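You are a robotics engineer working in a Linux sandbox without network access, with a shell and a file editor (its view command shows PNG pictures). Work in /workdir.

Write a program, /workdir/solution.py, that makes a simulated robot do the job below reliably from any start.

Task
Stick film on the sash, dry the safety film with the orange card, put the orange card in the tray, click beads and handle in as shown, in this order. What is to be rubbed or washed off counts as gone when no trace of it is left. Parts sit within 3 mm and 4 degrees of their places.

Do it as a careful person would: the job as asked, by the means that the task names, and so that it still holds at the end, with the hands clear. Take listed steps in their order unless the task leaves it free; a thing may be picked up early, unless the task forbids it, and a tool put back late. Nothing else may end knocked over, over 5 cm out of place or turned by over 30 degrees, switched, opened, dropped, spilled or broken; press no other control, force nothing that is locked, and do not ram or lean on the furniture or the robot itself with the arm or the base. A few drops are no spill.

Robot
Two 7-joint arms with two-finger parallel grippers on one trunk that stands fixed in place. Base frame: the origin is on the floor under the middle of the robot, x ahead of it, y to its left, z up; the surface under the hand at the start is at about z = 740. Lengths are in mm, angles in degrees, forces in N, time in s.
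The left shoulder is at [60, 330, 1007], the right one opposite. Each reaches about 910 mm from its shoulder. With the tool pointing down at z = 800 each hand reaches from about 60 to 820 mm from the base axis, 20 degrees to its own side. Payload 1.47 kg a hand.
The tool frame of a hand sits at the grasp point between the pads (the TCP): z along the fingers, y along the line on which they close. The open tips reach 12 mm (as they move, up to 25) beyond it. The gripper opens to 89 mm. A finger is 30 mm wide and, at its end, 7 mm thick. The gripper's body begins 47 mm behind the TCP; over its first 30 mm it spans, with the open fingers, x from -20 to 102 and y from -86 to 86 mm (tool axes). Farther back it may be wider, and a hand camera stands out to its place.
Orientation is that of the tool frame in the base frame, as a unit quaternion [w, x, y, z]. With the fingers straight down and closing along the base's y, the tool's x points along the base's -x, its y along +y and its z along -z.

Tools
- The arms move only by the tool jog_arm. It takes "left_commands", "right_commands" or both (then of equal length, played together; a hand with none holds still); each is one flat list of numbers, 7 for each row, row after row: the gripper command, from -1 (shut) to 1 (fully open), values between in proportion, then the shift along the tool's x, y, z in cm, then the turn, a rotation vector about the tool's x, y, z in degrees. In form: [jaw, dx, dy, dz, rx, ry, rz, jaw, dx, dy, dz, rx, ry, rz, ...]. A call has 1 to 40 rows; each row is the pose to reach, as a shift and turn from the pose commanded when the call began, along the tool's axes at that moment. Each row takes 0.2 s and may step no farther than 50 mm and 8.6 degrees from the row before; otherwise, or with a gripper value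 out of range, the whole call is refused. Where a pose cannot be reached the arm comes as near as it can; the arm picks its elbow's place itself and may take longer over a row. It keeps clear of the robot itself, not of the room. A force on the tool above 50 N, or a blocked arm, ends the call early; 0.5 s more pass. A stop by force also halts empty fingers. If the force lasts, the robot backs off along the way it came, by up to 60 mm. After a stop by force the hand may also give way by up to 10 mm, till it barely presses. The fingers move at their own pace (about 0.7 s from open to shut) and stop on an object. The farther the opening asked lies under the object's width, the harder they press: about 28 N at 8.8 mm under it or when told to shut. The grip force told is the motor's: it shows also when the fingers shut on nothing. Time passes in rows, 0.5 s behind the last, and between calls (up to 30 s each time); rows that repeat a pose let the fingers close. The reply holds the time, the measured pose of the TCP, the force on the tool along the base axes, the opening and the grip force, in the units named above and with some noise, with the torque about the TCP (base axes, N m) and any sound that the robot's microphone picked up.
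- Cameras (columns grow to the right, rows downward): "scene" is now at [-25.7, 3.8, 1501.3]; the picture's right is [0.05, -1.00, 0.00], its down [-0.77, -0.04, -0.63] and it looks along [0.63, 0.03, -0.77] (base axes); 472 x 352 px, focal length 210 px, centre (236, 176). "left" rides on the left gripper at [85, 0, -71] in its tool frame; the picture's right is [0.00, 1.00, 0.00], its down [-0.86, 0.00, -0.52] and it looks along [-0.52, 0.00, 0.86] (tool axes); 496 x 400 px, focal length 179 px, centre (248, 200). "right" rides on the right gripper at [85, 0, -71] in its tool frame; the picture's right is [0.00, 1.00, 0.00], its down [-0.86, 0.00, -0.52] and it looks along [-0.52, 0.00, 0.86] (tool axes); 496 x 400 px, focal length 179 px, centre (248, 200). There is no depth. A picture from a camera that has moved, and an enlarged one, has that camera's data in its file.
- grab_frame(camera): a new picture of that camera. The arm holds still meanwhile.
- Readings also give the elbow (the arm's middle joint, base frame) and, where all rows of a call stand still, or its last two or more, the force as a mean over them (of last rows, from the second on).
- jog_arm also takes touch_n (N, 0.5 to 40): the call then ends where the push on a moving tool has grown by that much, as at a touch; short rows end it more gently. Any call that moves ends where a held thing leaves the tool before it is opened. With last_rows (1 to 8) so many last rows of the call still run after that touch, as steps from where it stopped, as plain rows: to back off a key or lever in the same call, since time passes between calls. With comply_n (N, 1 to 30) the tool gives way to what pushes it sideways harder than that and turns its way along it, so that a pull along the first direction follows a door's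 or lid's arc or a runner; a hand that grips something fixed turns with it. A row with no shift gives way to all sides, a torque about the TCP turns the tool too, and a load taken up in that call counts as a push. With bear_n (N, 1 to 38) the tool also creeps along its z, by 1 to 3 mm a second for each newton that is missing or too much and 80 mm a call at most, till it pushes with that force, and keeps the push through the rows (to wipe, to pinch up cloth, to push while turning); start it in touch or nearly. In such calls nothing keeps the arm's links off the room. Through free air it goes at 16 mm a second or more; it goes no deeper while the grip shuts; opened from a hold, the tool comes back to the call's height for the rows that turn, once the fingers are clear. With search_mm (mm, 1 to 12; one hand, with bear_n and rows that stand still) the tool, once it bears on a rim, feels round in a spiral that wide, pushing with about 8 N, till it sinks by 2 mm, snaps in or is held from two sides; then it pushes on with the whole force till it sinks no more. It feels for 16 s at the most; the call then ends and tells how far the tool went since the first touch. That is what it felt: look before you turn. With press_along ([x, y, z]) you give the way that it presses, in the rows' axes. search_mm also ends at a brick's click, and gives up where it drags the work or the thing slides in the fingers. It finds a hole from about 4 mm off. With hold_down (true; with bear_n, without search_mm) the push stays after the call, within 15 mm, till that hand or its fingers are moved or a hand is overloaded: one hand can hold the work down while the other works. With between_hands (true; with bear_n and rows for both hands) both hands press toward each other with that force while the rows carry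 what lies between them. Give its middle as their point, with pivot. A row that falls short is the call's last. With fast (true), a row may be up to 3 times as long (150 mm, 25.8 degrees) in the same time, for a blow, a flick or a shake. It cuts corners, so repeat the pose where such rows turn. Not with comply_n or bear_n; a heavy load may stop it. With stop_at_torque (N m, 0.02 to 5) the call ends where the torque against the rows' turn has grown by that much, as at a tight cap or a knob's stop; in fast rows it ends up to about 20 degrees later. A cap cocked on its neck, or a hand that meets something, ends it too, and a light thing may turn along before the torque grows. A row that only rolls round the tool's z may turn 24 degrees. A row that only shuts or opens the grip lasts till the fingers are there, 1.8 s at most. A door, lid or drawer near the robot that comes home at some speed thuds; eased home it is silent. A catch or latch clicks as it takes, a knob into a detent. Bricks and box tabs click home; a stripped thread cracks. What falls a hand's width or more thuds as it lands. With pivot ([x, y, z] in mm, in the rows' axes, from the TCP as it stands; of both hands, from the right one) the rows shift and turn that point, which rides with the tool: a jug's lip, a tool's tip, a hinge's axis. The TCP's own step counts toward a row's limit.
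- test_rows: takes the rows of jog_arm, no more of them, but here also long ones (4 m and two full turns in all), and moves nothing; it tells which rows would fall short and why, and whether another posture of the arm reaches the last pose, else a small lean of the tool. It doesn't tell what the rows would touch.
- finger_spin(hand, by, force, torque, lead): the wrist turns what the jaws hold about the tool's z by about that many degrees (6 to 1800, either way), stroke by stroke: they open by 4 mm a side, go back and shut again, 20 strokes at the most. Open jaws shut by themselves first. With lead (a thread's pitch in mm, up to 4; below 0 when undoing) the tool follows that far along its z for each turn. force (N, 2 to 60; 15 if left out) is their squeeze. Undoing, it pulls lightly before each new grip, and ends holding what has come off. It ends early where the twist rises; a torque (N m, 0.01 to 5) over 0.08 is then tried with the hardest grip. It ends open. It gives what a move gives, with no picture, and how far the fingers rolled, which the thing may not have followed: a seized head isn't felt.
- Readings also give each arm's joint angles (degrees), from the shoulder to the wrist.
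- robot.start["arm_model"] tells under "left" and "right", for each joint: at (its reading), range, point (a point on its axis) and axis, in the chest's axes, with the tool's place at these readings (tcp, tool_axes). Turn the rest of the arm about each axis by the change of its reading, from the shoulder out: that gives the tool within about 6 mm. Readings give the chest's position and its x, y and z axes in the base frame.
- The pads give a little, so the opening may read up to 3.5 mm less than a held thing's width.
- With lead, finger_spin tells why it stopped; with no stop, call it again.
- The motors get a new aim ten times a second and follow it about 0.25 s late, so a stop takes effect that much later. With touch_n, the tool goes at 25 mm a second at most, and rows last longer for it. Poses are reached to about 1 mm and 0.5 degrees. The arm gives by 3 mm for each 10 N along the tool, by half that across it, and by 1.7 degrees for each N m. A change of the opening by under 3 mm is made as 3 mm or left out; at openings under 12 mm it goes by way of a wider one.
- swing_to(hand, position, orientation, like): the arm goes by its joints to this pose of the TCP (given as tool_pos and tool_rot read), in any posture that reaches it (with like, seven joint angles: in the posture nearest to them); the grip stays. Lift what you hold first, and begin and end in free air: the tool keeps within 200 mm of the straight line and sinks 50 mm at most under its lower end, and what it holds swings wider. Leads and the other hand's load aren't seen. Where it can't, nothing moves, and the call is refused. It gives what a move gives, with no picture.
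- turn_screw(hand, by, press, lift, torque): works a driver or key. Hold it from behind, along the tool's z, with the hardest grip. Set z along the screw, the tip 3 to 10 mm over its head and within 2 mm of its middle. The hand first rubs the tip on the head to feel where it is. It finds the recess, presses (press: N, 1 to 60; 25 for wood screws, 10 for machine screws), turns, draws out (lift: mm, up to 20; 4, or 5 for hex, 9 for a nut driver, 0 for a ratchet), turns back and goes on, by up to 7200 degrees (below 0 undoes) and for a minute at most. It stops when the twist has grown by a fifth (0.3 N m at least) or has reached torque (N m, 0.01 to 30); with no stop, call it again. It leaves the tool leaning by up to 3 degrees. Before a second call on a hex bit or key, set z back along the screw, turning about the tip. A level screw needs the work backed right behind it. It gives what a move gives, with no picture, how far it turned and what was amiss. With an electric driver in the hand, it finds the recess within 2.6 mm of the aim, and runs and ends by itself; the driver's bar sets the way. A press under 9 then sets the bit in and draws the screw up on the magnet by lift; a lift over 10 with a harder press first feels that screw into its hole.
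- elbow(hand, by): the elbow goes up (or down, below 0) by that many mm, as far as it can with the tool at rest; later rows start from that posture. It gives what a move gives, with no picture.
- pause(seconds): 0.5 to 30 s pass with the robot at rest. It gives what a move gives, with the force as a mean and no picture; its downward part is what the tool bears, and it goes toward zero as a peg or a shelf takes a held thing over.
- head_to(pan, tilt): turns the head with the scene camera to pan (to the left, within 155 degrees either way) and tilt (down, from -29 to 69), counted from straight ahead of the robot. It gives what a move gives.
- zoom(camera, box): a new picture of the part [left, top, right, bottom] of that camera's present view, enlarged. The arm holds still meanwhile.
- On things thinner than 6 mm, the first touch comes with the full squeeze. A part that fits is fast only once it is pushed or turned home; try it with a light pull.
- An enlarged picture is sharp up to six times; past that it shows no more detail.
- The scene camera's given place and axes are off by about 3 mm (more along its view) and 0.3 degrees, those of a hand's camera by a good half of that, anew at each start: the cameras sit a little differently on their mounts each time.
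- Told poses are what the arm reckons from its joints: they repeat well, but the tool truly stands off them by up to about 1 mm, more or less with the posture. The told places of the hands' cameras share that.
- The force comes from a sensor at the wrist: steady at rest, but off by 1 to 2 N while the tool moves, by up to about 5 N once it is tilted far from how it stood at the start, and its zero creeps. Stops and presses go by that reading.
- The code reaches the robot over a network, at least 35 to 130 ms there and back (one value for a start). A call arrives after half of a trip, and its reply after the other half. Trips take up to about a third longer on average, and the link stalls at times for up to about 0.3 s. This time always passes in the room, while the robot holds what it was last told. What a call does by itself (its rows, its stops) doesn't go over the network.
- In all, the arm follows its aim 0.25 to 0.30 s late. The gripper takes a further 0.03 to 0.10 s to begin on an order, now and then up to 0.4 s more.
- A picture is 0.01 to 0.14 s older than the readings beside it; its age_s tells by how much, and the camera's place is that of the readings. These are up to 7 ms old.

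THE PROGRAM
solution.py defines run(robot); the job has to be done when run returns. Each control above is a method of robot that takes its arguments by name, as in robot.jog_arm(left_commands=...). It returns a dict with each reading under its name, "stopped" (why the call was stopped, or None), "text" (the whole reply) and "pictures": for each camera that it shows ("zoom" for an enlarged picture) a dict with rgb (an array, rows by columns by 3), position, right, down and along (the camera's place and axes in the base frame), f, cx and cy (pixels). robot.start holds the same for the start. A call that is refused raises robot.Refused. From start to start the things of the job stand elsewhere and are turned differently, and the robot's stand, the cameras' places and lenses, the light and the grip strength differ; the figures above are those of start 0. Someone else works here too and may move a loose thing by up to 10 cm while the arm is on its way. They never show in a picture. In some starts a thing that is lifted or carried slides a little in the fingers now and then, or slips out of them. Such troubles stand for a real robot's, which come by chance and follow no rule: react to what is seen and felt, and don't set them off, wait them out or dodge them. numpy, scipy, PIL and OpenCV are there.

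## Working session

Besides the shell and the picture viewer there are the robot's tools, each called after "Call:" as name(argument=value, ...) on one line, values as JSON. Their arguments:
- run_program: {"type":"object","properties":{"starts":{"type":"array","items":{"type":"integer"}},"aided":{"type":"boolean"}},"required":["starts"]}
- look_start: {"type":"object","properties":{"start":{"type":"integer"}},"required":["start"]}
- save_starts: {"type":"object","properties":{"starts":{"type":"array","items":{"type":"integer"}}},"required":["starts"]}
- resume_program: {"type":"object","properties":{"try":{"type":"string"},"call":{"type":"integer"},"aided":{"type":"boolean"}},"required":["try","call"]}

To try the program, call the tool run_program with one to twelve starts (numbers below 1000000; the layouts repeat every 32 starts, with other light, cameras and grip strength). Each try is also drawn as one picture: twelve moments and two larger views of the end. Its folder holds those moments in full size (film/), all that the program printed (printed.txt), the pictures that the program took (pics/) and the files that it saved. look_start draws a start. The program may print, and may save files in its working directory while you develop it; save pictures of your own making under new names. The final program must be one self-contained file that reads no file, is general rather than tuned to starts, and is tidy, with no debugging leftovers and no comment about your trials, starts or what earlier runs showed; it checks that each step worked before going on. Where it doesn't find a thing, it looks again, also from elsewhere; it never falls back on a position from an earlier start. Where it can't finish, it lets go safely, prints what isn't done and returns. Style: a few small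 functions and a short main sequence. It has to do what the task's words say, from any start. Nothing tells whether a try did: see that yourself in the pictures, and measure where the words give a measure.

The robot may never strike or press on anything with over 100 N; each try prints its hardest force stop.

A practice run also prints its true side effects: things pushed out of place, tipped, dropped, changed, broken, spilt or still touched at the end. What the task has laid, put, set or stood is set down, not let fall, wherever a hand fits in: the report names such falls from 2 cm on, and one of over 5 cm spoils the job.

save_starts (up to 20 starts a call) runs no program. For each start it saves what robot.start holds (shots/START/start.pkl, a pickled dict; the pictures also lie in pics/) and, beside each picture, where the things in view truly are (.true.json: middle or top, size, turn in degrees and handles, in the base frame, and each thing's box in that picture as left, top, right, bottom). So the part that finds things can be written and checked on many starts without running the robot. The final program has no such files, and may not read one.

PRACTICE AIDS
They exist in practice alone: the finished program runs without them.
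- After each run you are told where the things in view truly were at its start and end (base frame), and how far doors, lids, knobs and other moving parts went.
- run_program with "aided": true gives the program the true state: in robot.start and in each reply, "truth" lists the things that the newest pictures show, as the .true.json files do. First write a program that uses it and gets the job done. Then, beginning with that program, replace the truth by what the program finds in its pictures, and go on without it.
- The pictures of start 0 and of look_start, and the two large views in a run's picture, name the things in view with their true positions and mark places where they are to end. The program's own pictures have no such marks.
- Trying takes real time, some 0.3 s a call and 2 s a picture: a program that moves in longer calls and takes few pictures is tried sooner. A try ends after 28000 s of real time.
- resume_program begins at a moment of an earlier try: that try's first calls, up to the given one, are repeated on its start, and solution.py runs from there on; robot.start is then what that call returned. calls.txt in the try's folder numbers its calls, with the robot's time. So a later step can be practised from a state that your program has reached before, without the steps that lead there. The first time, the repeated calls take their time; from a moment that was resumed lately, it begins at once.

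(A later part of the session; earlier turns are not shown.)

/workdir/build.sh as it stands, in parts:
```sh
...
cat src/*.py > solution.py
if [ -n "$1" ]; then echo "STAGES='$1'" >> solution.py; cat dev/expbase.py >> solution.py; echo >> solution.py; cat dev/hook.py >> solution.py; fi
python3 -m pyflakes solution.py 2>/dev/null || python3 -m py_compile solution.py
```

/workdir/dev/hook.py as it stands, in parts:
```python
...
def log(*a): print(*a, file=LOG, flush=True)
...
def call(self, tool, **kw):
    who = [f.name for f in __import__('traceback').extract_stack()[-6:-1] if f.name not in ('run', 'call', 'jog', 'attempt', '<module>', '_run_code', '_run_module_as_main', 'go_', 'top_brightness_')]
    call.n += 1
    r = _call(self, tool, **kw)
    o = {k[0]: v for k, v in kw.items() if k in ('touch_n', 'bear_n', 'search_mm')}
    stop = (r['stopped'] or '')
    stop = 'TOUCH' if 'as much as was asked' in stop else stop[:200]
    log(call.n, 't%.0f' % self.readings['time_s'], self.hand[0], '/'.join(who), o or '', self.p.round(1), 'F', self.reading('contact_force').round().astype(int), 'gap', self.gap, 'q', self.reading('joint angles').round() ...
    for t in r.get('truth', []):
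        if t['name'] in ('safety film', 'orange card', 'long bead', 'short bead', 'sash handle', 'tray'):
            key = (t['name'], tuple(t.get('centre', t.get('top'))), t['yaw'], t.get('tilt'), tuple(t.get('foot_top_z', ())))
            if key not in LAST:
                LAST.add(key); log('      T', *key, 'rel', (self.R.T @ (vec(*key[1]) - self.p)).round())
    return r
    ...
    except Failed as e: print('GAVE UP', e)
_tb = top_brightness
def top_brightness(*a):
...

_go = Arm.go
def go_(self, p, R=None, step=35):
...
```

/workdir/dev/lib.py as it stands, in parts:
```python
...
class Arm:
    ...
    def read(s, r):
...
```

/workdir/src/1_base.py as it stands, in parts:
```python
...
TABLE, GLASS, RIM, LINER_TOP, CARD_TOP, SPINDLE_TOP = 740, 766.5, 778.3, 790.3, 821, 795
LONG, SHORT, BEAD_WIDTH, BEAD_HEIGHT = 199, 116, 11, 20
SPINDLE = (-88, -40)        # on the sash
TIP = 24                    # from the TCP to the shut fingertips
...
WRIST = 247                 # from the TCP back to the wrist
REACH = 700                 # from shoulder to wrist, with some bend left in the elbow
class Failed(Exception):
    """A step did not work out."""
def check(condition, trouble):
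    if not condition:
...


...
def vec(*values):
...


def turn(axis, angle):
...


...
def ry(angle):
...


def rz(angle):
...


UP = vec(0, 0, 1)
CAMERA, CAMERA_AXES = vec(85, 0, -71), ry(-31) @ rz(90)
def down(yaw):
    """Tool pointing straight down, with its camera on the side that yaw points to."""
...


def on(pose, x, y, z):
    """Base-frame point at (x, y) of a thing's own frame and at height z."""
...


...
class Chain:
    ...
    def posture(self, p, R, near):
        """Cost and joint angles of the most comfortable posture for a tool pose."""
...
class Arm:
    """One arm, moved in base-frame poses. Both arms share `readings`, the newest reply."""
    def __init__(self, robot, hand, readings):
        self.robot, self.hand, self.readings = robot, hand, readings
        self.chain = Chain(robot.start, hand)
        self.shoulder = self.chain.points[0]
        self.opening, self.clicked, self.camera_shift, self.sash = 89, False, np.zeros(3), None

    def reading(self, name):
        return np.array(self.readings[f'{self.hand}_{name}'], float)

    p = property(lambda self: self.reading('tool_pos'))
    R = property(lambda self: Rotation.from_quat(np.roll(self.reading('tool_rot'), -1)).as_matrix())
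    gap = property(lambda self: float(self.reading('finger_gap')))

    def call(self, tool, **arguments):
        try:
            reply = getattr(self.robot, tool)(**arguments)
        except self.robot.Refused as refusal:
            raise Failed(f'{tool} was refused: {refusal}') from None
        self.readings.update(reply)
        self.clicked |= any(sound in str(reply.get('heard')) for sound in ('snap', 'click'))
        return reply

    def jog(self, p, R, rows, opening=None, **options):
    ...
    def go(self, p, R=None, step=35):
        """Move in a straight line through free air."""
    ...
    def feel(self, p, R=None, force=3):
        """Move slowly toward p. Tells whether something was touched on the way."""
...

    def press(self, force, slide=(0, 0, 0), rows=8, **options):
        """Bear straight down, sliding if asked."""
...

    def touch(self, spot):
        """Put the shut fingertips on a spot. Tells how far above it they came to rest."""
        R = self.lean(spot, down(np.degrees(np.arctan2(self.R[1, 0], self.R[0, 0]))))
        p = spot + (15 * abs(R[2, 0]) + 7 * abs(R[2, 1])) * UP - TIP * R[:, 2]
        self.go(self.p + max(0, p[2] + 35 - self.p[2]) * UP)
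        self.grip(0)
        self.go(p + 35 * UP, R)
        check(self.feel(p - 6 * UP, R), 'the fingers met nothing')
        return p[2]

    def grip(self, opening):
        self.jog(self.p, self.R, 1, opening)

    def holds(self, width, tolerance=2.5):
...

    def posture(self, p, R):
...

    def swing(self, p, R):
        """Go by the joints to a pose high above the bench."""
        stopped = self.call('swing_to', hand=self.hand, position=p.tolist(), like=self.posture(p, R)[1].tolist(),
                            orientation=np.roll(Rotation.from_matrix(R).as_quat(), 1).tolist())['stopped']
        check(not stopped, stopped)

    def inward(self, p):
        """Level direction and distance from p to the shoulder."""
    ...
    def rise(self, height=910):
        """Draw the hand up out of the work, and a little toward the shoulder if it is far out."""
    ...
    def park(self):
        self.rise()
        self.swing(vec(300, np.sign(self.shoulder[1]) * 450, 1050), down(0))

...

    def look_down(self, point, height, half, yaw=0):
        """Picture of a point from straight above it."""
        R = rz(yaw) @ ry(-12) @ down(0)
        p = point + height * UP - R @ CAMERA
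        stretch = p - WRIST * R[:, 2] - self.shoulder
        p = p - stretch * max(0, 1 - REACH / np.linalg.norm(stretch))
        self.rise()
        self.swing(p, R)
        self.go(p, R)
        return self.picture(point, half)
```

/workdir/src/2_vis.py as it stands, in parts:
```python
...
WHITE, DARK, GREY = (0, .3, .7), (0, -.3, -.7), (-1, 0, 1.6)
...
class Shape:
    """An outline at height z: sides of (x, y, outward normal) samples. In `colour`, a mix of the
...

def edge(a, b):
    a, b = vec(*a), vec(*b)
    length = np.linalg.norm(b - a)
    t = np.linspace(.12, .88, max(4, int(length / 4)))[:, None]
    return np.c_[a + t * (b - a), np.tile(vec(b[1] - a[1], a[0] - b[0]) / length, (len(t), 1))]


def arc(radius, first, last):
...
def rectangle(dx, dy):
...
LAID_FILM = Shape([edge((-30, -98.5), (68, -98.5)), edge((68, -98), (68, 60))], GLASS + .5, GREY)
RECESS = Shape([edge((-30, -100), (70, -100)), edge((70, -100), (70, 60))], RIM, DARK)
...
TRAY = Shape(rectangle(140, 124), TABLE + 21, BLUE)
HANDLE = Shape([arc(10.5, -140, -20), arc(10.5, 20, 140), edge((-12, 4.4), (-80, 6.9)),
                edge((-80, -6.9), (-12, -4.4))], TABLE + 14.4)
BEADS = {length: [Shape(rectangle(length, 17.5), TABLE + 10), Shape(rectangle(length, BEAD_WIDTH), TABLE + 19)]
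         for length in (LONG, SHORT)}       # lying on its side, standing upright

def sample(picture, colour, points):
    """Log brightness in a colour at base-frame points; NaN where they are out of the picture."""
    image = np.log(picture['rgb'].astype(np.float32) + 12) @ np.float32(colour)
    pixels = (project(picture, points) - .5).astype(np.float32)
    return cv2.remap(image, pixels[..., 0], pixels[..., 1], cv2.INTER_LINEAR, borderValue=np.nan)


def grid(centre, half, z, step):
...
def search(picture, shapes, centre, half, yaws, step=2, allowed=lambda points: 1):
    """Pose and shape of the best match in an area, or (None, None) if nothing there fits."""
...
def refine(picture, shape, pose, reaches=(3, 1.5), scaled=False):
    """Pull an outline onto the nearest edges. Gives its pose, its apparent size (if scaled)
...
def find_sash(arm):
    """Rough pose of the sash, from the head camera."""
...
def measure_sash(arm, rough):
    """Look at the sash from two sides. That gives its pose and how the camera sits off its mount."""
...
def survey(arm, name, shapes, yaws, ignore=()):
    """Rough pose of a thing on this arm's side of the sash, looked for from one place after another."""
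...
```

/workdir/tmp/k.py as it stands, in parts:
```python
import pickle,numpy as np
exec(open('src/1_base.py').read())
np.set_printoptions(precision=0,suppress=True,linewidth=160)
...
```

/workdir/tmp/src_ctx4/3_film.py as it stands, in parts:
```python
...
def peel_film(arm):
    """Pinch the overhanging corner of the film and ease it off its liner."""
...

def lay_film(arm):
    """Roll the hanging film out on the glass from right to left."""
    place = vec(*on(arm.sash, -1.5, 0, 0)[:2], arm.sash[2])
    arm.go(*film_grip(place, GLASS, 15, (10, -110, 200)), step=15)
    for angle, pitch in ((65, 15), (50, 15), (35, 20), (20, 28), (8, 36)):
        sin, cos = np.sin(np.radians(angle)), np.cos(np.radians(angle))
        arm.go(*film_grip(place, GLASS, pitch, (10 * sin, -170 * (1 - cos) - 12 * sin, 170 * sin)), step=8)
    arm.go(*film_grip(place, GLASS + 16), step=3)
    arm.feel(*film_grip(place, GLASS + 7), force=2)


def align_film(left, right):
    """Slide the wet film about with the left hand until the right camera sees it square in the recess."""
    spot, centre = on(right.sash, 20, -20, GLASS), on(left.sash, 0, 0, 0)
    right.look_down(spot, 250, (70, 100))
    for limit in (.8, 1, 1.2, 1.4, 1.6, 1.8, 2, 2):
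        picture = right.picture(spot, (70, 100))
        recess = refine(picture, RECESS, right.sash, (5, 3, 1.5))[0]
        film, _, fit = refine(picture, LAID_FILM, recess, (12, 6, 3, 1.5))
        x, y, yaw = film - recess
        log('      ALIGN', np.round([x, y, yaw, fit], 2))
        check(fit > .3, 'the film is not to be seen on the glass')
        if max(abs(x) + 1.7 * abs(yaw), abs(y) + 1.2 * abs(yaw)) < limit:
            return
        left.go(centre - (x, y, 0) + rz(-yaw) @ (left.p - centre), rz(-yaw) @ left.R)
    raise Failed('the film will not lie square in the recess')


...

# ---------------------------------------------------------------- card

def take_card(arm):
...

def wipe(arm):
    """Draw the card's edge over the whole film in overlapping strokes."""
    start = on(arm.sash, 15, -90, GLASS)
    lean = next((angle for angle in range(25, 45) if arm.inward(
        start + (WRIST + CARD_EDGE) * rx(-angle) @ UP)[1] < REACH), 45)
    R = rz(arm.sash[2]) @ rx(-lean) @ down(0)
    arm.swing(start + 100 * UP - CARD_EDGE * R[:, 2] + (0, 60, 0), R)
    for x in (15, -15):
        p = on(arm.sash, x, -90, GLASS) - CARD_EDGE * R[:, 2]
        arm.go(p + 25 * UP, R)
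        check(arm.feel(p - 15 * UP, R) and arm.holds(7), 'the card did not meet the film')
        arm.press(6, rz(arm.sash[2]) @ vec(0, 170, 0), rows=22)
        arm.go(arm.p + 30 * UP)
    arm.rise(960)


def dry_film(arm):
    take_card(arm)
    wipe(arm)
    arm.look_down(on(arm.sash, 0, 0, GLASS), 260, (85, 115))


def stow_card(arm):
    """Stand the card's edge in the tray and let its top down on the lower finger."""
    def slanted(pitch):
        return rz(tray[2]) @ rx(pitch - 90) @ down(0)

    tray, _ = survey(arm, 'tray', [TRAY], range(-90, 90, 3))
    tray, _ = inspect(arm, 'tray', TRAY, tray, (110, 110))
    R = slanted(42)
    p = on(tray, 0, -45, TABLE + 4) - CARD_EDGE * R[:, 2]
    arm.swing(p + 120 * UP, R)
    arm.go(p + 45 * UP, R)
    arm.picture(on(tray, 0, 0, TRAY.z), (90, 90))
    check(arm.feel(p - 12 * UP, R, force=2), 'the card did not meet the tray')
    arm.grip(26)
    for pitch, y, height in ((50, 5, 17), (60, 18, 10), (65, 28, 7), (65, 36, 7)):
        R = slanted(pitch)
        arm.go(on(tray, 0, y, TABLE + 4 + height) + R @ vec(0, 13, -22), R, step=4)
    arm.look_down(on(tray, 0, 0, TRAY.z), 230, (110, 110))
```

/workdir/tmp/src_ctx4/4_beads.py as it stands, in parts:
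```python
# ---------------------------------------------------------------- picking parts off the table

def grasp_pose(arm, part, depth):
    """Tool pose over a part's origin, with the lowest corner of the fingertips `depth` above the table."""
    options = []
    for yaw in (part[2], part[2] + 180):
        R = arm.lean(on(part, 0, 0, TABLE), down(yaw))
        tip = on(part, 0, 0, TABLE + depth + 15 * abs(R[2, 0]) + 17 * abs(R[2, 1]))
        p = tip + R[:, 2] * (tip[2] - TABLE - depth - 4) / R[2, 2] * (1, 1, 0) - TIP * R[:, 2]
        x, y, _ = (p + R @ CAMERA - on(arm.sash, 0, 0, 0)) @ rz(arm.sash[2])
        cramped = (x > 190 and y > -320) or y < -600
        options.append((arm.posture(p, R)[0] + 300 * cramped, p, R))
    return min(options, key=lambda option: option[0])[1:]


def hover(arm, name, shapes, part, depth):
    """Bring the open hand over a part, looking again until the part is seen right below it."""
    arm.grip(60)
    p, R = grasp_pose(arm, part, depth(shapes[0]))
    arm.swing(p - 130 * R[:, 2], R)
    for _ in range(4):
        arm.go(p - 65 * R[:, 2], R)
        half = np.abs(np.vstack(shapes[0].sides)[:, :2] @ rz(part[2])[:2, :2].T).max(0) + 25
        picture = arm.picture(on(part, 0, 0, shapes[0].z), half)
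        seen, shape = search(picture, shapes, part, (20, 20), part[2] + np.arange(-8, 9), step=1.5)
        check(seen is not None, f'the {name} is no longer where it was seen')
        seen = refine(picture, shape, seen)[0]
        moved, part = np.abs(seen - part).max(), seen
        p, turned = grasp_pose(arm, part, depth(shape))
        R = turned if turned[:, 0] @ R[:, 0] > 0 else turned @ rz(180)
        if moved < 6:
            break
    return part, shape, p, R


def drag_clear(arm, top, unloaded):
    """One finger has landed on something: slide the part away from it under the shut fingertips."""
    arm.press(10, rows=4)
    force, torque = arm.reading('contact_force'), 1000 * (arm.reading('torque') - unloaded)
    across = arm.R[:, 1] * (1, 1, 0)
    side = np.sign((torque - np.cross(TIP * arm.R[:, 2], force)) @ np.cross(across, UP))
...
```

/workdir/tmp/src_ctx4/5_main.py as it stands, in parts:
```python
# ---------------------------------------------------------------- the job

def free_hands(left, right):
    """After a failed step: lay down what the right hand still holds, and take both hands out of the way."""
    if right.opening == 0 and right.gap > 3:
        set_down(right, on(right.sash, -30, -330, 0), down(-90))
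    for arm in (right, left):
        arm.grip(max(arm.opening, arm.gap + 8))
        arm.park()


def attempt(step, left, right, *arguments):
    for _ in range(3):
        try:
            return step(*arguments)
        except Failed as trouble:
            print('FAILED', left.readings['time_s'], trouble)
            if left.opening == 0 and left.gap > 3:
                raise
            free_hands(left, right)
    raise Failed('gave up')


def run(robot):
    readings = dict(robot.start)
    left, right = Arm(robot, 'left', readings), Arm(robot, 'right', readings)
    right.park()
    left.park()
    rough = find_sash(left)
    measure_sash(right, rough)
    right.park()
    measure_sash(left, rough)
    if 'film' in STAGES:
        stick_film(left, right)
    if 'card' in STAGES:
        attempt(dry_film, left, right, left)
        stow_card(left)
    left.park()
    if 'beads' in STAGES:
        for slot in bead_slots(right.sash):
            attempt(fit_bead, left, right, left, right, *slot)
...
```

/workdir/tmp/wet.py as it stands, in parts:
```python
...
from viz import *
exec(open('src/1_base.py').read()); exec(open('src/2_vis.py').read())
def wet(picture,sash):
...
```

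```bash
cd /workdir && python3 - <<'E'
def sub(f,a,b,n=1):
    s=open(f).read(); assert s.count(a)>=1,(f,a); open(f,'w').write(s.replace(a,b) if n==0 else s.replace(a,b,n))
f='src/1_base.py'
s=open(f).read()
a=s.index('    def touch(self, spot):'); b=s.index('    def grip(self')
s=s[:a]+'''    def touch(self, spot, R):
        """Come down on a spot with the shut fingertips. Gives the TCP's height at that spot."""
        p = spot + (15 * abs(R[2, 0]) + 7 * abs(R[2, 1])) * UP - TIP * R[:, 2]
        self.go(self.p + max(0, p[2] + 35 - self.p[2]) * UP)
        self.grip(0)
        self.go(p + 35 * UP, R)
        check(self.feel(p - 6 * UP, R), 'the fingers met nothing')
        return p[2]

'''+s[b:]
open(f,'w').write(s)
sub(f,"""        self.opening, self.clicked, self.camera_shift, self.sash = 89, False, np.zeros(3), None""",
"""        self.opening, self.clicked, self.picked_at = 89, False, None
        self.sash, self.camera_shift = None, np.zeros(3)""")
sub(f,"""    gap = property(lambda self: float(self.reading('finger_gap')))
""","""    gap = property(lambda self: float(self.reading('finger_gap')))
    loaded = property(lambda self: self.opening == 0 and self.gap > 2)
""")
f='src/2_vis.py'
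sub(f,'''def edge(a, b):''','''class Lie(Shape):
    """A way in which a part lies on the table: its outline and height, its width between the
    fingers, and the rolls about its length of which one brings its underside down."""

    def __init__(self, sides, height, width, rolls, colour=WHITE):
        super().__init__(sides, TABLE + height, colour)
        self.height, self.width, self.rolls = height, width, rolls


def edge(a, b):''')
s=open(f).read()
a=s.index('HANDLE = Shape('); b=s.index('def sample(')
s=s[:a]+'''BEADS = {length: [Lie(rectangle(length, 17.5), 10, BEAD_HEIGHT, (90, -90)),
                  Lie(rectangle(length, BEAD_WIDTH), 19, BEAD_WIDTH, (0,))] for length in (LONG, SHORT)}
HANDLE = [Lie([arc(10.5, -140, -20), arc(10.5, 20, 140), edge((-12, 4.4), (-80, 6.9)),
               edge((-80, -6.9), (-12, -4.4))], 14.4, HUB, (0,))]


'''+s[b:]
open(f,'w').write(s)
sub('src/1_base.py',"LONG, SHORT, BEAD_WIDTH, BEAD_HEIGHT = 199, 116, 11, 20","LONG, SHORT, BEAD_WIDTH, BEAD_HEIGHT, HUB = 199, 116, 11, 20, 21")

f='src/3_film.py'
s=open(f).read()
s=s.replace("vec(*on(arm.sash, -1.5, 0, 0)[:2], arm.sash[2])","vec(*on(arm.sash, -1.2, 0, 0)[:2], arm.sash[2])")
a=s.index('def align_film'); b=s.index('# ---------------------------------------------------------------- card')
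s=s[:a]+'''def film_offset(arm):
    """Pose of the laid film from its place in the recess, by its far and right edges."""
    picture = arm.picture(on(arm.sash, 20, -20, GLASS), (70, 100))
    recess = refine(picture, RECESS, arm.sash, (5, 3, 1.5))[0]
    film, _, fit = refine(picture, LAID_FILM, recess + (-2, 2, 0), (8, 3, 1.5))
    check(fit > .6, 'the film is not to be seen on the glass')
    return film - recess


def align_film(left, right):
    """Slide the wet film about with the left hand until the right camera sees it square in the recess.
    The film clings and then slips, so a move that it has not followed is not asked for twice."""
    right.look_from(on(right.sash, 20, -20, GLASS), 250)
    lag = np.zeros(3)
    for limit in np.linspace(1.8, 3, 7):
        x, y, yaw = film_offset(right) + (.5, 0, 0)
        if np.hypot(x, y) + abs(yaw) < limit:
            return
        centre = on(left.sash, 0, 0, 0)
        p = centre - (x, y, 0) + rz(-yaw) @ (left.p - centre) - lag / 2
        left.jog(p, rz(-yaw) @ left.R, 2)
        lag += (p - left.p) * (1, 1, 0)
    raise Failed('the film will not lie square in the recess')


def press_corner(arm, a, b):
    """Press a corner of the film onto the glass with the shut fingertips, and leave them on it."""
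    spot = on(arm.sash, 45 * a, 73 * b, GLASS)
    level = arm.touch(spot, arm.lean(spot, down(arm.sash[2])))
    arm.press(7, rows=3)
    if arm.p[2] > level + 2.5:
        arm.press(22, rz(arm.sash[2]) @ vec(-3 * a, -3 * b, 0), rows=20)
    check(arm.p[2] < level + 4, 'a corner of the film rests on the frame')


def stick_film(left, right):
    """The right hand sticks the far corners down and holds the film while the left lets go of it."""
    if left.opening == 0:
        align_film(left, right)
        press_corner(right, 1, -1)
        press_corner(right, 1, 1)
        left.grip(12)
        left.go(left.p - 50 * left.R[:, 2], step=5)
        left.park()
    press_corner(right, -1, 1)
    press_corner(right, -1, -1)
    right.look_from(on(right.sash, 20, -20, GLASS), 250)
    check(np.abs(film_offset(right)).max() < 3, 'the film is not in its place')
    right.park()


'''+s[b:]
a=s.index('def dry_film'); b=s.index('def stow_card')
s=s[:a]+'''def wet_area(arm):
    """Area of the pale patches of water on the film, leaving out the glare of the lamp."""
    picture = arm.look_down(on(arm.sash, 0, 0, GLASS), 260, (85, 115))
    blue = sample(picture, (0, 0, 1), on(arm.sash, 0, 0, 0) + grid((0, 0), (54, 82), GLASS, .5) @ rz(arm.sash[2]).T)
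    glare = cv2.dilate(np.uint8(blue > np.log(200)), np.ones((11, 11)))
    return cv2.erode(np.uint8(blue > np.nanmedian(blue) + .12) & ~glare, np.ones((3, 3))).sum() / 4


def dry_film(arm):
    if not arm.loaded:
        take_card(arm)
    wipe(arm)
    check(wet_area(arm) < 5, 'the film is still wet')


'''+s[b:]
open(f,'w').write(s)

f='src/1_base.py'
s=open(f).read()
a=s.index('    def look_down(')
s=s[:a]+'''    def look_from(self, point, height, yaw=0):
        """Bring the hand camera straight above a point, or as near to that as the arm reaches."""
        R = rz(yaw) @ ry(-12) @ down(0)
        p = point + height * UP - R @ CAMERA
        stretch = p - WRIST * R[:, 2] - self.shoulder
        p = p - stretch * max(0, 1 - REACH / np.linalg.norm(stretch))
        self.rise()
        self.swing(p, R)
        self.go(p, R)

    def look_down(self, point, height, half, yaw=0):
        self.look_from(point, height, yaw)
        return self.picture(point, half)


'''
open(f,'w').write(s)

f='src/4_beads.py'
open(f,'w').write('''# ---------------------------------------------------------------- picking parts off the table

def grasp_pose(arm, part, lie):
    """Tool pose that grips a part at its origin, with the fingertips clear of the table."""
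    depth, options = max(2, lie.height - 10), []
    for yaw in (part[2], part[2] + 180):
        R = arm.lean(on(part, 0, 0, TABLE), down(yaw))
        tip = on(part, 0, 0, TABLE + depth + 15 * abs(R[2, 0]) + 17 * abs(R[2, 1]))
        p = tip + R[:, 2] * (tip[2] - TABLE - depth - 4) / R[2, 2] * (1, 1, 0) - TIP * R[:, 2]
        x, y, _ = (p + R @ CAMERA - on(arm.sash, 0, 0, 0)) @ rz(arm.sash[2])
        cramped = (x > 190 and y > -320) or y < -600
        options.append((arm.posture(p, R)[0] + 300 * cramped, p, R))
    return min(options, key=lambda option: option[0])[1:]


def hover(arm, name, lies, part, lie):
    """Bring the open hand over a part, looking again until the part is seen right below it."""
    arm.grip(60)
    p, R = grasp_pose(arm, part, lie)
    arm.swing(p - 130 * R[:, 2], R)
    for _ in range(4):
        arm.go(p - 65 * R[:, 2], R)
        half = np.abs(np.vstack(lie.sides)[:, :2] @ rz(part[2])[:2, :2].T).max(0) + 25
        picture = arm.picture(on(part, 0, 0, lie.z), half)
        seen, lie = search(picture, lies, part, (20, 20), part[2] + np.arange(-8, 9), step=1.5)
        check(seen is not None, f'the {name} is no longer where it was seen')
        seen = refine(picture, lie, seen)[0]
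        moved, part = np.abs(seen - part).max(), seen
        p, turned = grasp_pose(arm, part, lie)
        R = turned if turned[:, 0] @ R[:, 0] > 0 else turned @ rz(180)
        if moved < 6:
            break
    return part, lie, p, R


def drag(arm, part, lie, R, shift):
    """Slide a part over the table under the shut fingertips."""
    middle = np.vstack(lie.sides)[:, 0].mean()
    arm.touch(on(part, middle, 0, lie.z) + np.clip(50 * R[2, 1], -5, 5) * R[:, 1], R)
    arm.press(3, shift, rows=8 + np.linalg.norm(shift) // 10)


def nearer(arm, part):
    """Shift that brings a far part toward the shoulder, round the corner of the jig."""
    x, y, _ = (on(part, 0, 0, 0) - on(arm.sash, 0, 0, 0)) @ rz(arm.sash[2])
    if x > 130 and y > -260:
        return rz(arm.sash[2]) @ vec(0, -280 - y, 0)
    way, distance = arm.inward(on(part, 0, 0, 0))
    return (distance - REACH + 10) * way


def free_side(arm, unloaded):
    """One finger has landed on something. Gives the level direction away from that finger."""
    arm.press(10, rows=4)
    force, torque = arm.reading('contact_force'), 1000 * (arm.reading('torque') - unloaded)
    across = arm.R[:, 1] * (1, 1, 0)
    arm.go(arm.p + 30 * UP)
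    return -np.sign((torque - np.cross(TIP * arm.R[:, 2], force)) @ np.cross(across, UP)) * across


def pick(arm, name, lies, yaws):
    """Find a part, drag it clear if need be, and lift it. Gives the pose and the way it lay in."""
    for _ in range(4):
        part, lie, p, R = hover(arm, name, lies, *survey(arm, name, lies, yaws))
        if abs(R[2, 1]) > .12:
            drag(arm, part, lie, R, nearer(arm, part))
            continue
        arm.grip(lie.width + 9)
        arm.go(p - 25 * R[:, 2], R)
        unloaded = arm.reading('torque')
        if arm.feel(p, R) and arm.p[2] > p[2] + 2.5:
            drag(arm, part, lie, R, 22 * free_side(arm, unloaded))
            continue
        arm.grip(0)
        arm.picked_at = arm.p, arm.R
        check(arm.holds(lie.width), f'the {name} is not between the fingers')
        arm.rise()
        return part, lie
    raise Failed(f'there is no way to grip the {name}')


def set_down(arm, p, R):
    """Lower what the hand holds until it lies level on the table under p, and let go."""
    arm.rise()
    arm.swing(vec(*p[:2], 900) + 30 * arm.inward(p)[0], R)
    arm.go(vec(*p[:2], TABLE + 90), R)
    arm.feel(vec(*p[:2], TABLE + 20), R)
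    arm.press(8, rows=12)
    arm.grip(arm.gap + 12)
    arm.rise()


def darkest(arm, point):
    """Log brightness of the darkest patch near a point, where a gasket or a socket would show."""
    patch = sample(arm.picture(point, (40, 40)), WHITE, grid(point[:2], (11, 11), point[2], 1))
    return np.nanmin(cv2.blur(patch, (4, 4)))


def turn_upright(left, right, part, lie, reach, hold):
    """The left hand takes the picked part by the end that lies `reach` from its origin and rolls its
    underside down; the right hand takes it back in the tool pose `hold`, given from that origin."""
    def roll(angle):
        for step in np.linspace(0, angle, abs(angle) // 90 + 1):
            left.go(p, R @ rz(step))

    middle, axes = vec(470, right.sash[1] - 270, 930), rz(-90)
    spin = axes @ rz(-part[2])
    given = middle + spin @ (right.picked_at[0] - on(part, 0, 0, (TABLE + lie.z + 1) / 2)), spin @ right.picked_at[1]
    right.swing(*given)
    right.go(*given)
    p, R = middle - (reach - 25 + TIP) * axes[:, 0], axes @ ry(90)
    left.grip(50)
    left.swing(p - 90 * R[:, 2] + 30 * UP, R)
    left.go(p - 40 * R[:, 2], R)
    check(not left.feel(p, R), 'the left hand met the end of the part')
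    left.grip(0)
    check(left.loaded, 'the left hand missed the part')
    right.grip(50)
    right.go(right.p + 35 * UP)
    top = middle + axes @ hold[0], axes @ hold[1]
    right.go(top[0] + 35 * UP, top[1])
    brightness = {}
    for angle in lie.rolls:
        roll(angle)
        brightness[angle] = darkest(right, middle + 9 * UP)
    if max(brightness, key=brightness.get) != angle:
        roll(-angle)
    check(left.loaded, 'the part slipped out of the left hand')
    right.go(*top, step=15)
    right.go(*top)
    right.grip(0)
    check(right.loaded, 'the right hand missed the part')
    left.grip(44)
    left.go(p - 70 * R[:, 2])
    left.park()


def push_home(arm, name, **options):
    """Push the held part in until it clicks or stands a light pull, and let go of it."""
    for force in (22, 30):
        if not arm.clicked:
            arm.press(force, **options)
    if not arm.clicked:
        arm.press(2)
        check(arm.feel(arm.p + 12 * UP, force=6) and arm.loaded, f'the {name} did not click in')
    arm.grip(arm.gap + 8)
    arm.rise()


# ---------------------------------------------------------------- beads

def bead_hold(arm, slot):
    """How to hold a bead by its top so that a slot is in reach: the tool's pose from the bead's
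    middle, and which end of the bead is toward the shoulder."""
    centre, along = on(slot, 0, 0, GLASS), rz(slot[2])[:, 0]
    near = np.sign(arm.inward(centre)[0] @ along)
    lean = next((angle for angle in range(20) if arm.inward(
        centre + near * along * (WRIST + 40) * np.sin(np.radians(angle)))[1] < REACH + 5), 20)
    R = ry(near * lean) @ down(0)
    depth = min(6, 7.5 - 15 * abs(R[2, 0]))
    return (BEAD_HEIGHT / 2 - depth) * UP - TIP * R[:, 2], R, near


def seat_bead(arm, length, slot, inner, hold):
    """Dip one end of the bead into the recess, feel for the end wall, level it, slide it to its
    side wall and push it home."""
    offset, R, near = hold
    axes, wall = rz(slot[2]), RIM if length == LONG else GLASS + BEAD_HEIGHT
    tilt = turn(axes[:, 1], near * np.degrees(np.arctan(18 / (length - 18))))
    low_corner = on(slot, near * (length / 2 - 18), 6 * inner, wall - 9.5)
    p = low_corner + tilt @ axes @ (offset - vec(near * length / 2, 0, -BEAD_HEIGHT / 2))
    arm.swing(p + 90 * UP + 30 * arm.inward(p)[0], tilt @ axes @ R)
    arm.go(p + 20 * UP, tilt @ axes @ R)
    arm.clicked = False
    if arm.feel(p, tilt @ axes @ R):
        check(arm.p[2] < p[2] + 6, 'the bead landed on the frame')
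        arm.go(arm.p + 1.5 * UP)
    check(arm.feel(arm.p + 36 * near * axes[:, 0]) and arm.holds(BEAD_WIDTH), 'the bead did not meet the end wall')
    pivot = on(slot, near * length / 2, 0, wall)
    arm.go(pivot + tilt.T @ (arm.p - pivot) - .3 * near * axes[:, 0], axes @ R, step=3)
    sideways = (on(slot, 0, -.5 * inner, 0) - arm.p) @ axes[:, 1]
    arm.feel(arm.p + sideways * axes[:, 1], axes @ R)
    arm.feel(arm.p - 14 * UP, axes @ R)
    push_home(arm, 'bead')


def fit_bead(left, right, length, x, y, yaw, inner):
    """Fit a bead at (x, y, yaw) on the sash; `inner` is the side of it that faces the glass."""
    slot = vec(*on(right.sash, x, y, 0)[:2], right.sash[2] + yaw)
    part, lie = pick(right, 'bead', BEADS[length], range(0, 180, 2))
    part[2] += 180 * (rz(part[2])[:, 0] @ right.R[:, 0] < 0)
    hold = bead_hold(right, slot)
    turn_upright(left, right, part, lie, length / 2, hold)
    seat_bead(right, length, slot, inner, hold)


# ---------------------------------------------------------------- handle

def fit_handle(left, right):
    """Grip the handle by its hub and push it onto the spindle, with the lever to the left."""
    for _ in range(2):
        handle, lie = pick(right, 'handle', HANDLE, range(0, 360, 4))
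        p, R = right.picked_at
        if R[2, 2] < -np.cos(np.radians(5)):
            break
        set_down(right, on(right.sash, -30, -330, 0), R)
    spin = rz(right.sash[2] - 90 - handle[2])
    p, R = on(right.sash, *SPINDLE, SPINDLE_TOP) + spin @ (p - on(handle, 0, 0, TABLE)), spin @ R
    right.swing(p + 90 * UP, R)
    right.go(p + 8 * UP, R)
    right.go(p + 8 * UP, R)
    right.clicked = False
    check(right.feel(p - 16 * UP, R) and right.holds(HUB), 'the handle did not meet the spindle')
    push_home(right, 'handle', **({'search_mm': 5} if right.p[2] > p[2] - 4 else {}))


''')
open('src/5_main.py','w').write('''# ---------------------------------------------------------------- the job

def locate_sash(left, right):
    right.park()
    left.park()
    rough = find_sash(left)
    measure_sash(right, rough)
    right.park()
    measure_sash(left, rough)


def free_hands(left, right):
    """Put a part back where it was picked up, and take the empty hands out of the way."""
    if right.loaded:
        set_down(right, *right.picked_at)
    for arm in (right, left):
        if not arm.loaded and not (arm is left and arm.holds(1, .85)):
            arm.grip(max(arm.opening, arm.gap + 8))
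            arm.park()


def attempt(left, right, tries, step):
    """Try a step until it works. Tells whether it did."""
    for _ in range(tries):
        try:
            step()
            return True
        except Failed as trouble:
            print(f'At {left.readings["time_s"]:.0f} s: {trouble}.')
        try:
            free_hands(left, right)
        except Failed as trouble:
            print(f'While freeing the hands: {trouble}.')
    return False


def run(robot):
    readings = dict(robot.start)
    left, right = Arm(robot, 'left', readings), Arm(robot, 'right', readings)
    steps = [('finding the sash', 3, lambda: locate_sash(left, right)),
             ('peeling the film', 3, lambda: peel_film(left)),
             ('laying the film', 1, lambda: lay_film(left)),
             ('sticking the film', 2, lambda: stick_film(left, right)),
             ('drying the film', 4, lambda: dry_film(left)),
             ('putting the card in the tray', 4, lambda: stow_card(left)),
             ('the far long bead', 6, lambda: fit_bead(left, right, LONG, 64.5, 0, -90, -1)),
             ('the near long bead', 6, lambda: fit_bead(left, right, LONG, -64.5, 0, -90, 1)),
             ('the left short bead', 6, lambda: fit_bead(left, right, SHORT, 0, 94.5, 0, -1)),
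             ('the right short bead', 6, lambda: fit_bead(left, right, SHORT, 0, -94.5, 0, 1)),
             ('the handle', 6, lambda: fit_handle(left, right))]
    for k, (_, tries, step) in enumerate(steps):
        if not attempt(left, right, tries, step):
            print('Not done:', ', '.join(name for name, _, _ in steps[k:]))
            return
    right.park()
    print('Done.')
''')
sub('src/3_film.py',"    arm.look_down(on(tray, 0, 0, TRAY.z), 230, (110, 110))\n","    arm.look_down(on(tray, 0, 0, TRAY.z), 230, (110, 110))\n    arm.park()\n")
f='dev/hook.py'
s=open(f).read()
a=s.index('_tb = top_brightness'); b=s.index('_go = Arm.go')
s=s[:a]+'''def _wrap(n):
    g = globals(); f = g[n]
    def w_(*a, **k):
        r = f(*a, **k); log('      ' + n.upper(), np.round(r, 2)); return r
    g[n] = w_
for n in ('darkest', 'film_offset', 'wet_area'): _wrap(n)
_Finit = Failed.__init__
def _fi(self, *a): _Finit(self, *a); log('      FAILED', *a)
Failed.__init__ = _fi

'''+s[b:]
s=s.replace("'top_brightness_')","'w_', '<lambda>')")
open(f,'w').write(s)
E
./build.sh dev; python3 -m pyflakes solution.py
```

```text
python3.13: No module named pyflakes
```

```bash
cd /workdir && python3 - <<'E'
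def sub(f,a,b,n=1):
    s=open(f).read(); assert s.count(a)>=1,(f,a); open(f,'w').write(s.replace(a,b) if n==0 else s.replace(a,b,n))
f='src/1_base.py'
sub(f,'''        """Go by the joints to a pose high above the bench."""
''','''        """Go by the joints to a pose high above the bench."""
        self.rise()
''')
sub(f,'''        self.rise()
        self.swing(vec(300''','''        self.swing(vec(300''')
sub(f,'''        self.rise()
        self.swing(p, R)
''','''        self.swing(p, R)
''')
f='src/3_film.py'
s=open(f).read()
a=s.index('def stick_film'); b=s.index('# ---------------------------------------------------------------- card')
s=s[:a]+'''def lay_film(left, right):
    """The right hand sticks the far corners down and holds the film while the left lets go of it."""
    unroll_film(left)
    align_film(left, right)
    press_corner(right, 1, -1)
    press_corner(right, 1, 1)
    left.grip(12)
    left.go(left.p - 50 * left.R[:, 2], step=5)
    left.park()


def stick_film(arm):
    press_corner(arm, -1, 1)
    press_corner(arm, -1, -1)
    arm.look_from(on(arm.sash, 20, -20, GLASS), 250)
    check(np.abs(film_offset(arm)).max() < 3, 'the film is not in its place')
    arm.park()


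'''+s[b:]
s=s.replace('''def lay_film(arm):
    """Roll''','''def unroll_film(arm):
    """Roll''')
s=s.replace('''    if not arm.loaded:
        take_card(arm)
    wipe(arm)
    check(wet_area(arm) < 5, 'the film is still wet')
''','''    take_card(arm)
    for force in (6, 10, 14):
        wipe(arm, force)
        if wet_area(arm) < 5:
            return
    raise Failed('the film is still wet')
''').replace('def wipe(arm):','def wipe(arm, force):').replace("arm.press(6, rz(arm.sash[2]) @ vec(0, 170, 0), rows=22)","arm.press(force, rz(arm.sash[2]) @ vec(0, 170, 0), rows=22)")
s=s.replace('''    arm.grip(0)
    check(arm.holds(7), 'the card is not between the fingers')
''','''    arm.grip(0)
    arm.picked_at = p, R
    check(arm.holds(7), 'the card is not between the fingers')
''')
s=s.replace('''    tray, _ = survey(arm, 'tray\'''','''    if not arm.loaded:
        take_card(arm)
    tray, _ = survey(arm, 'tray\'''')
open(f,'w').write(s)
f='src/4_beads.py'
sub(f,'''    arm.rise()
    arm.swing(vec(*p[:2], 900) + 30 * arm.inward(p)[0], R)
    arm.go(vec(*p[:2], TABLE + 90), R)
    arm.feel(vec(*p[:2], TABLE + 20), R)
''','''    arm.swing(p - (p[2] - 920) / R[2, 2] * R[:, 2], R)
    arm.feel(p + 10 * R[:, 2], R)
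''')
sub(f,'''"""Lower what the hand holds until it lies level on the table under p, and let go."""''','''"""Lower what the hand holds toward a tool pose until it rests level there, and let go."""''')
sub(f,"set_down(right, on(right.sash, -30, -330, 0), R)","set_down(right, on(right.sash, -30, -330, p[2]), R)")
sub(f,'''    left.grip(0)
    check(left.loaded, 'the left hand missed the part')
''','''    left.grip(0)
    left.picked_at = vec(*middle[:2], TABLE + 30), axes @ ry(150)
    check(left.loaded, 'the left hand missed the part')
''')
f='src/5_main.py'
s=open(f).read()
a=s.index('def free_hands'); b=s.index('def attempt')
s=s[:a]+'''def free_hands(left, right):
    """Put back what the hands hold, and take them out of the way."""
    for arm in (right, left):
        if arm.loaded:
            set_down(arm, *arm.picked_at)
        arm.grip(max(arm.opening, arm.gap + 8))
        arm.park()


'''+s[b:]
s=s.replace("lambda: lay_film(left))","lambda: lay_film(left, right))").replace("lambda: stick_film(left, right))","lambda: stick_film(right))")
open(f,'w').write(s)
E
./build.sh dev; grep -n "rise()" src/*.py
```

```text
src/1_base.py:191:        self.rise()
src/4_beads.py:77:        arm.rise()
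src/4_beads.py:88:    arm.rise()
src/4_beads.py:146:    arm.rise()
```

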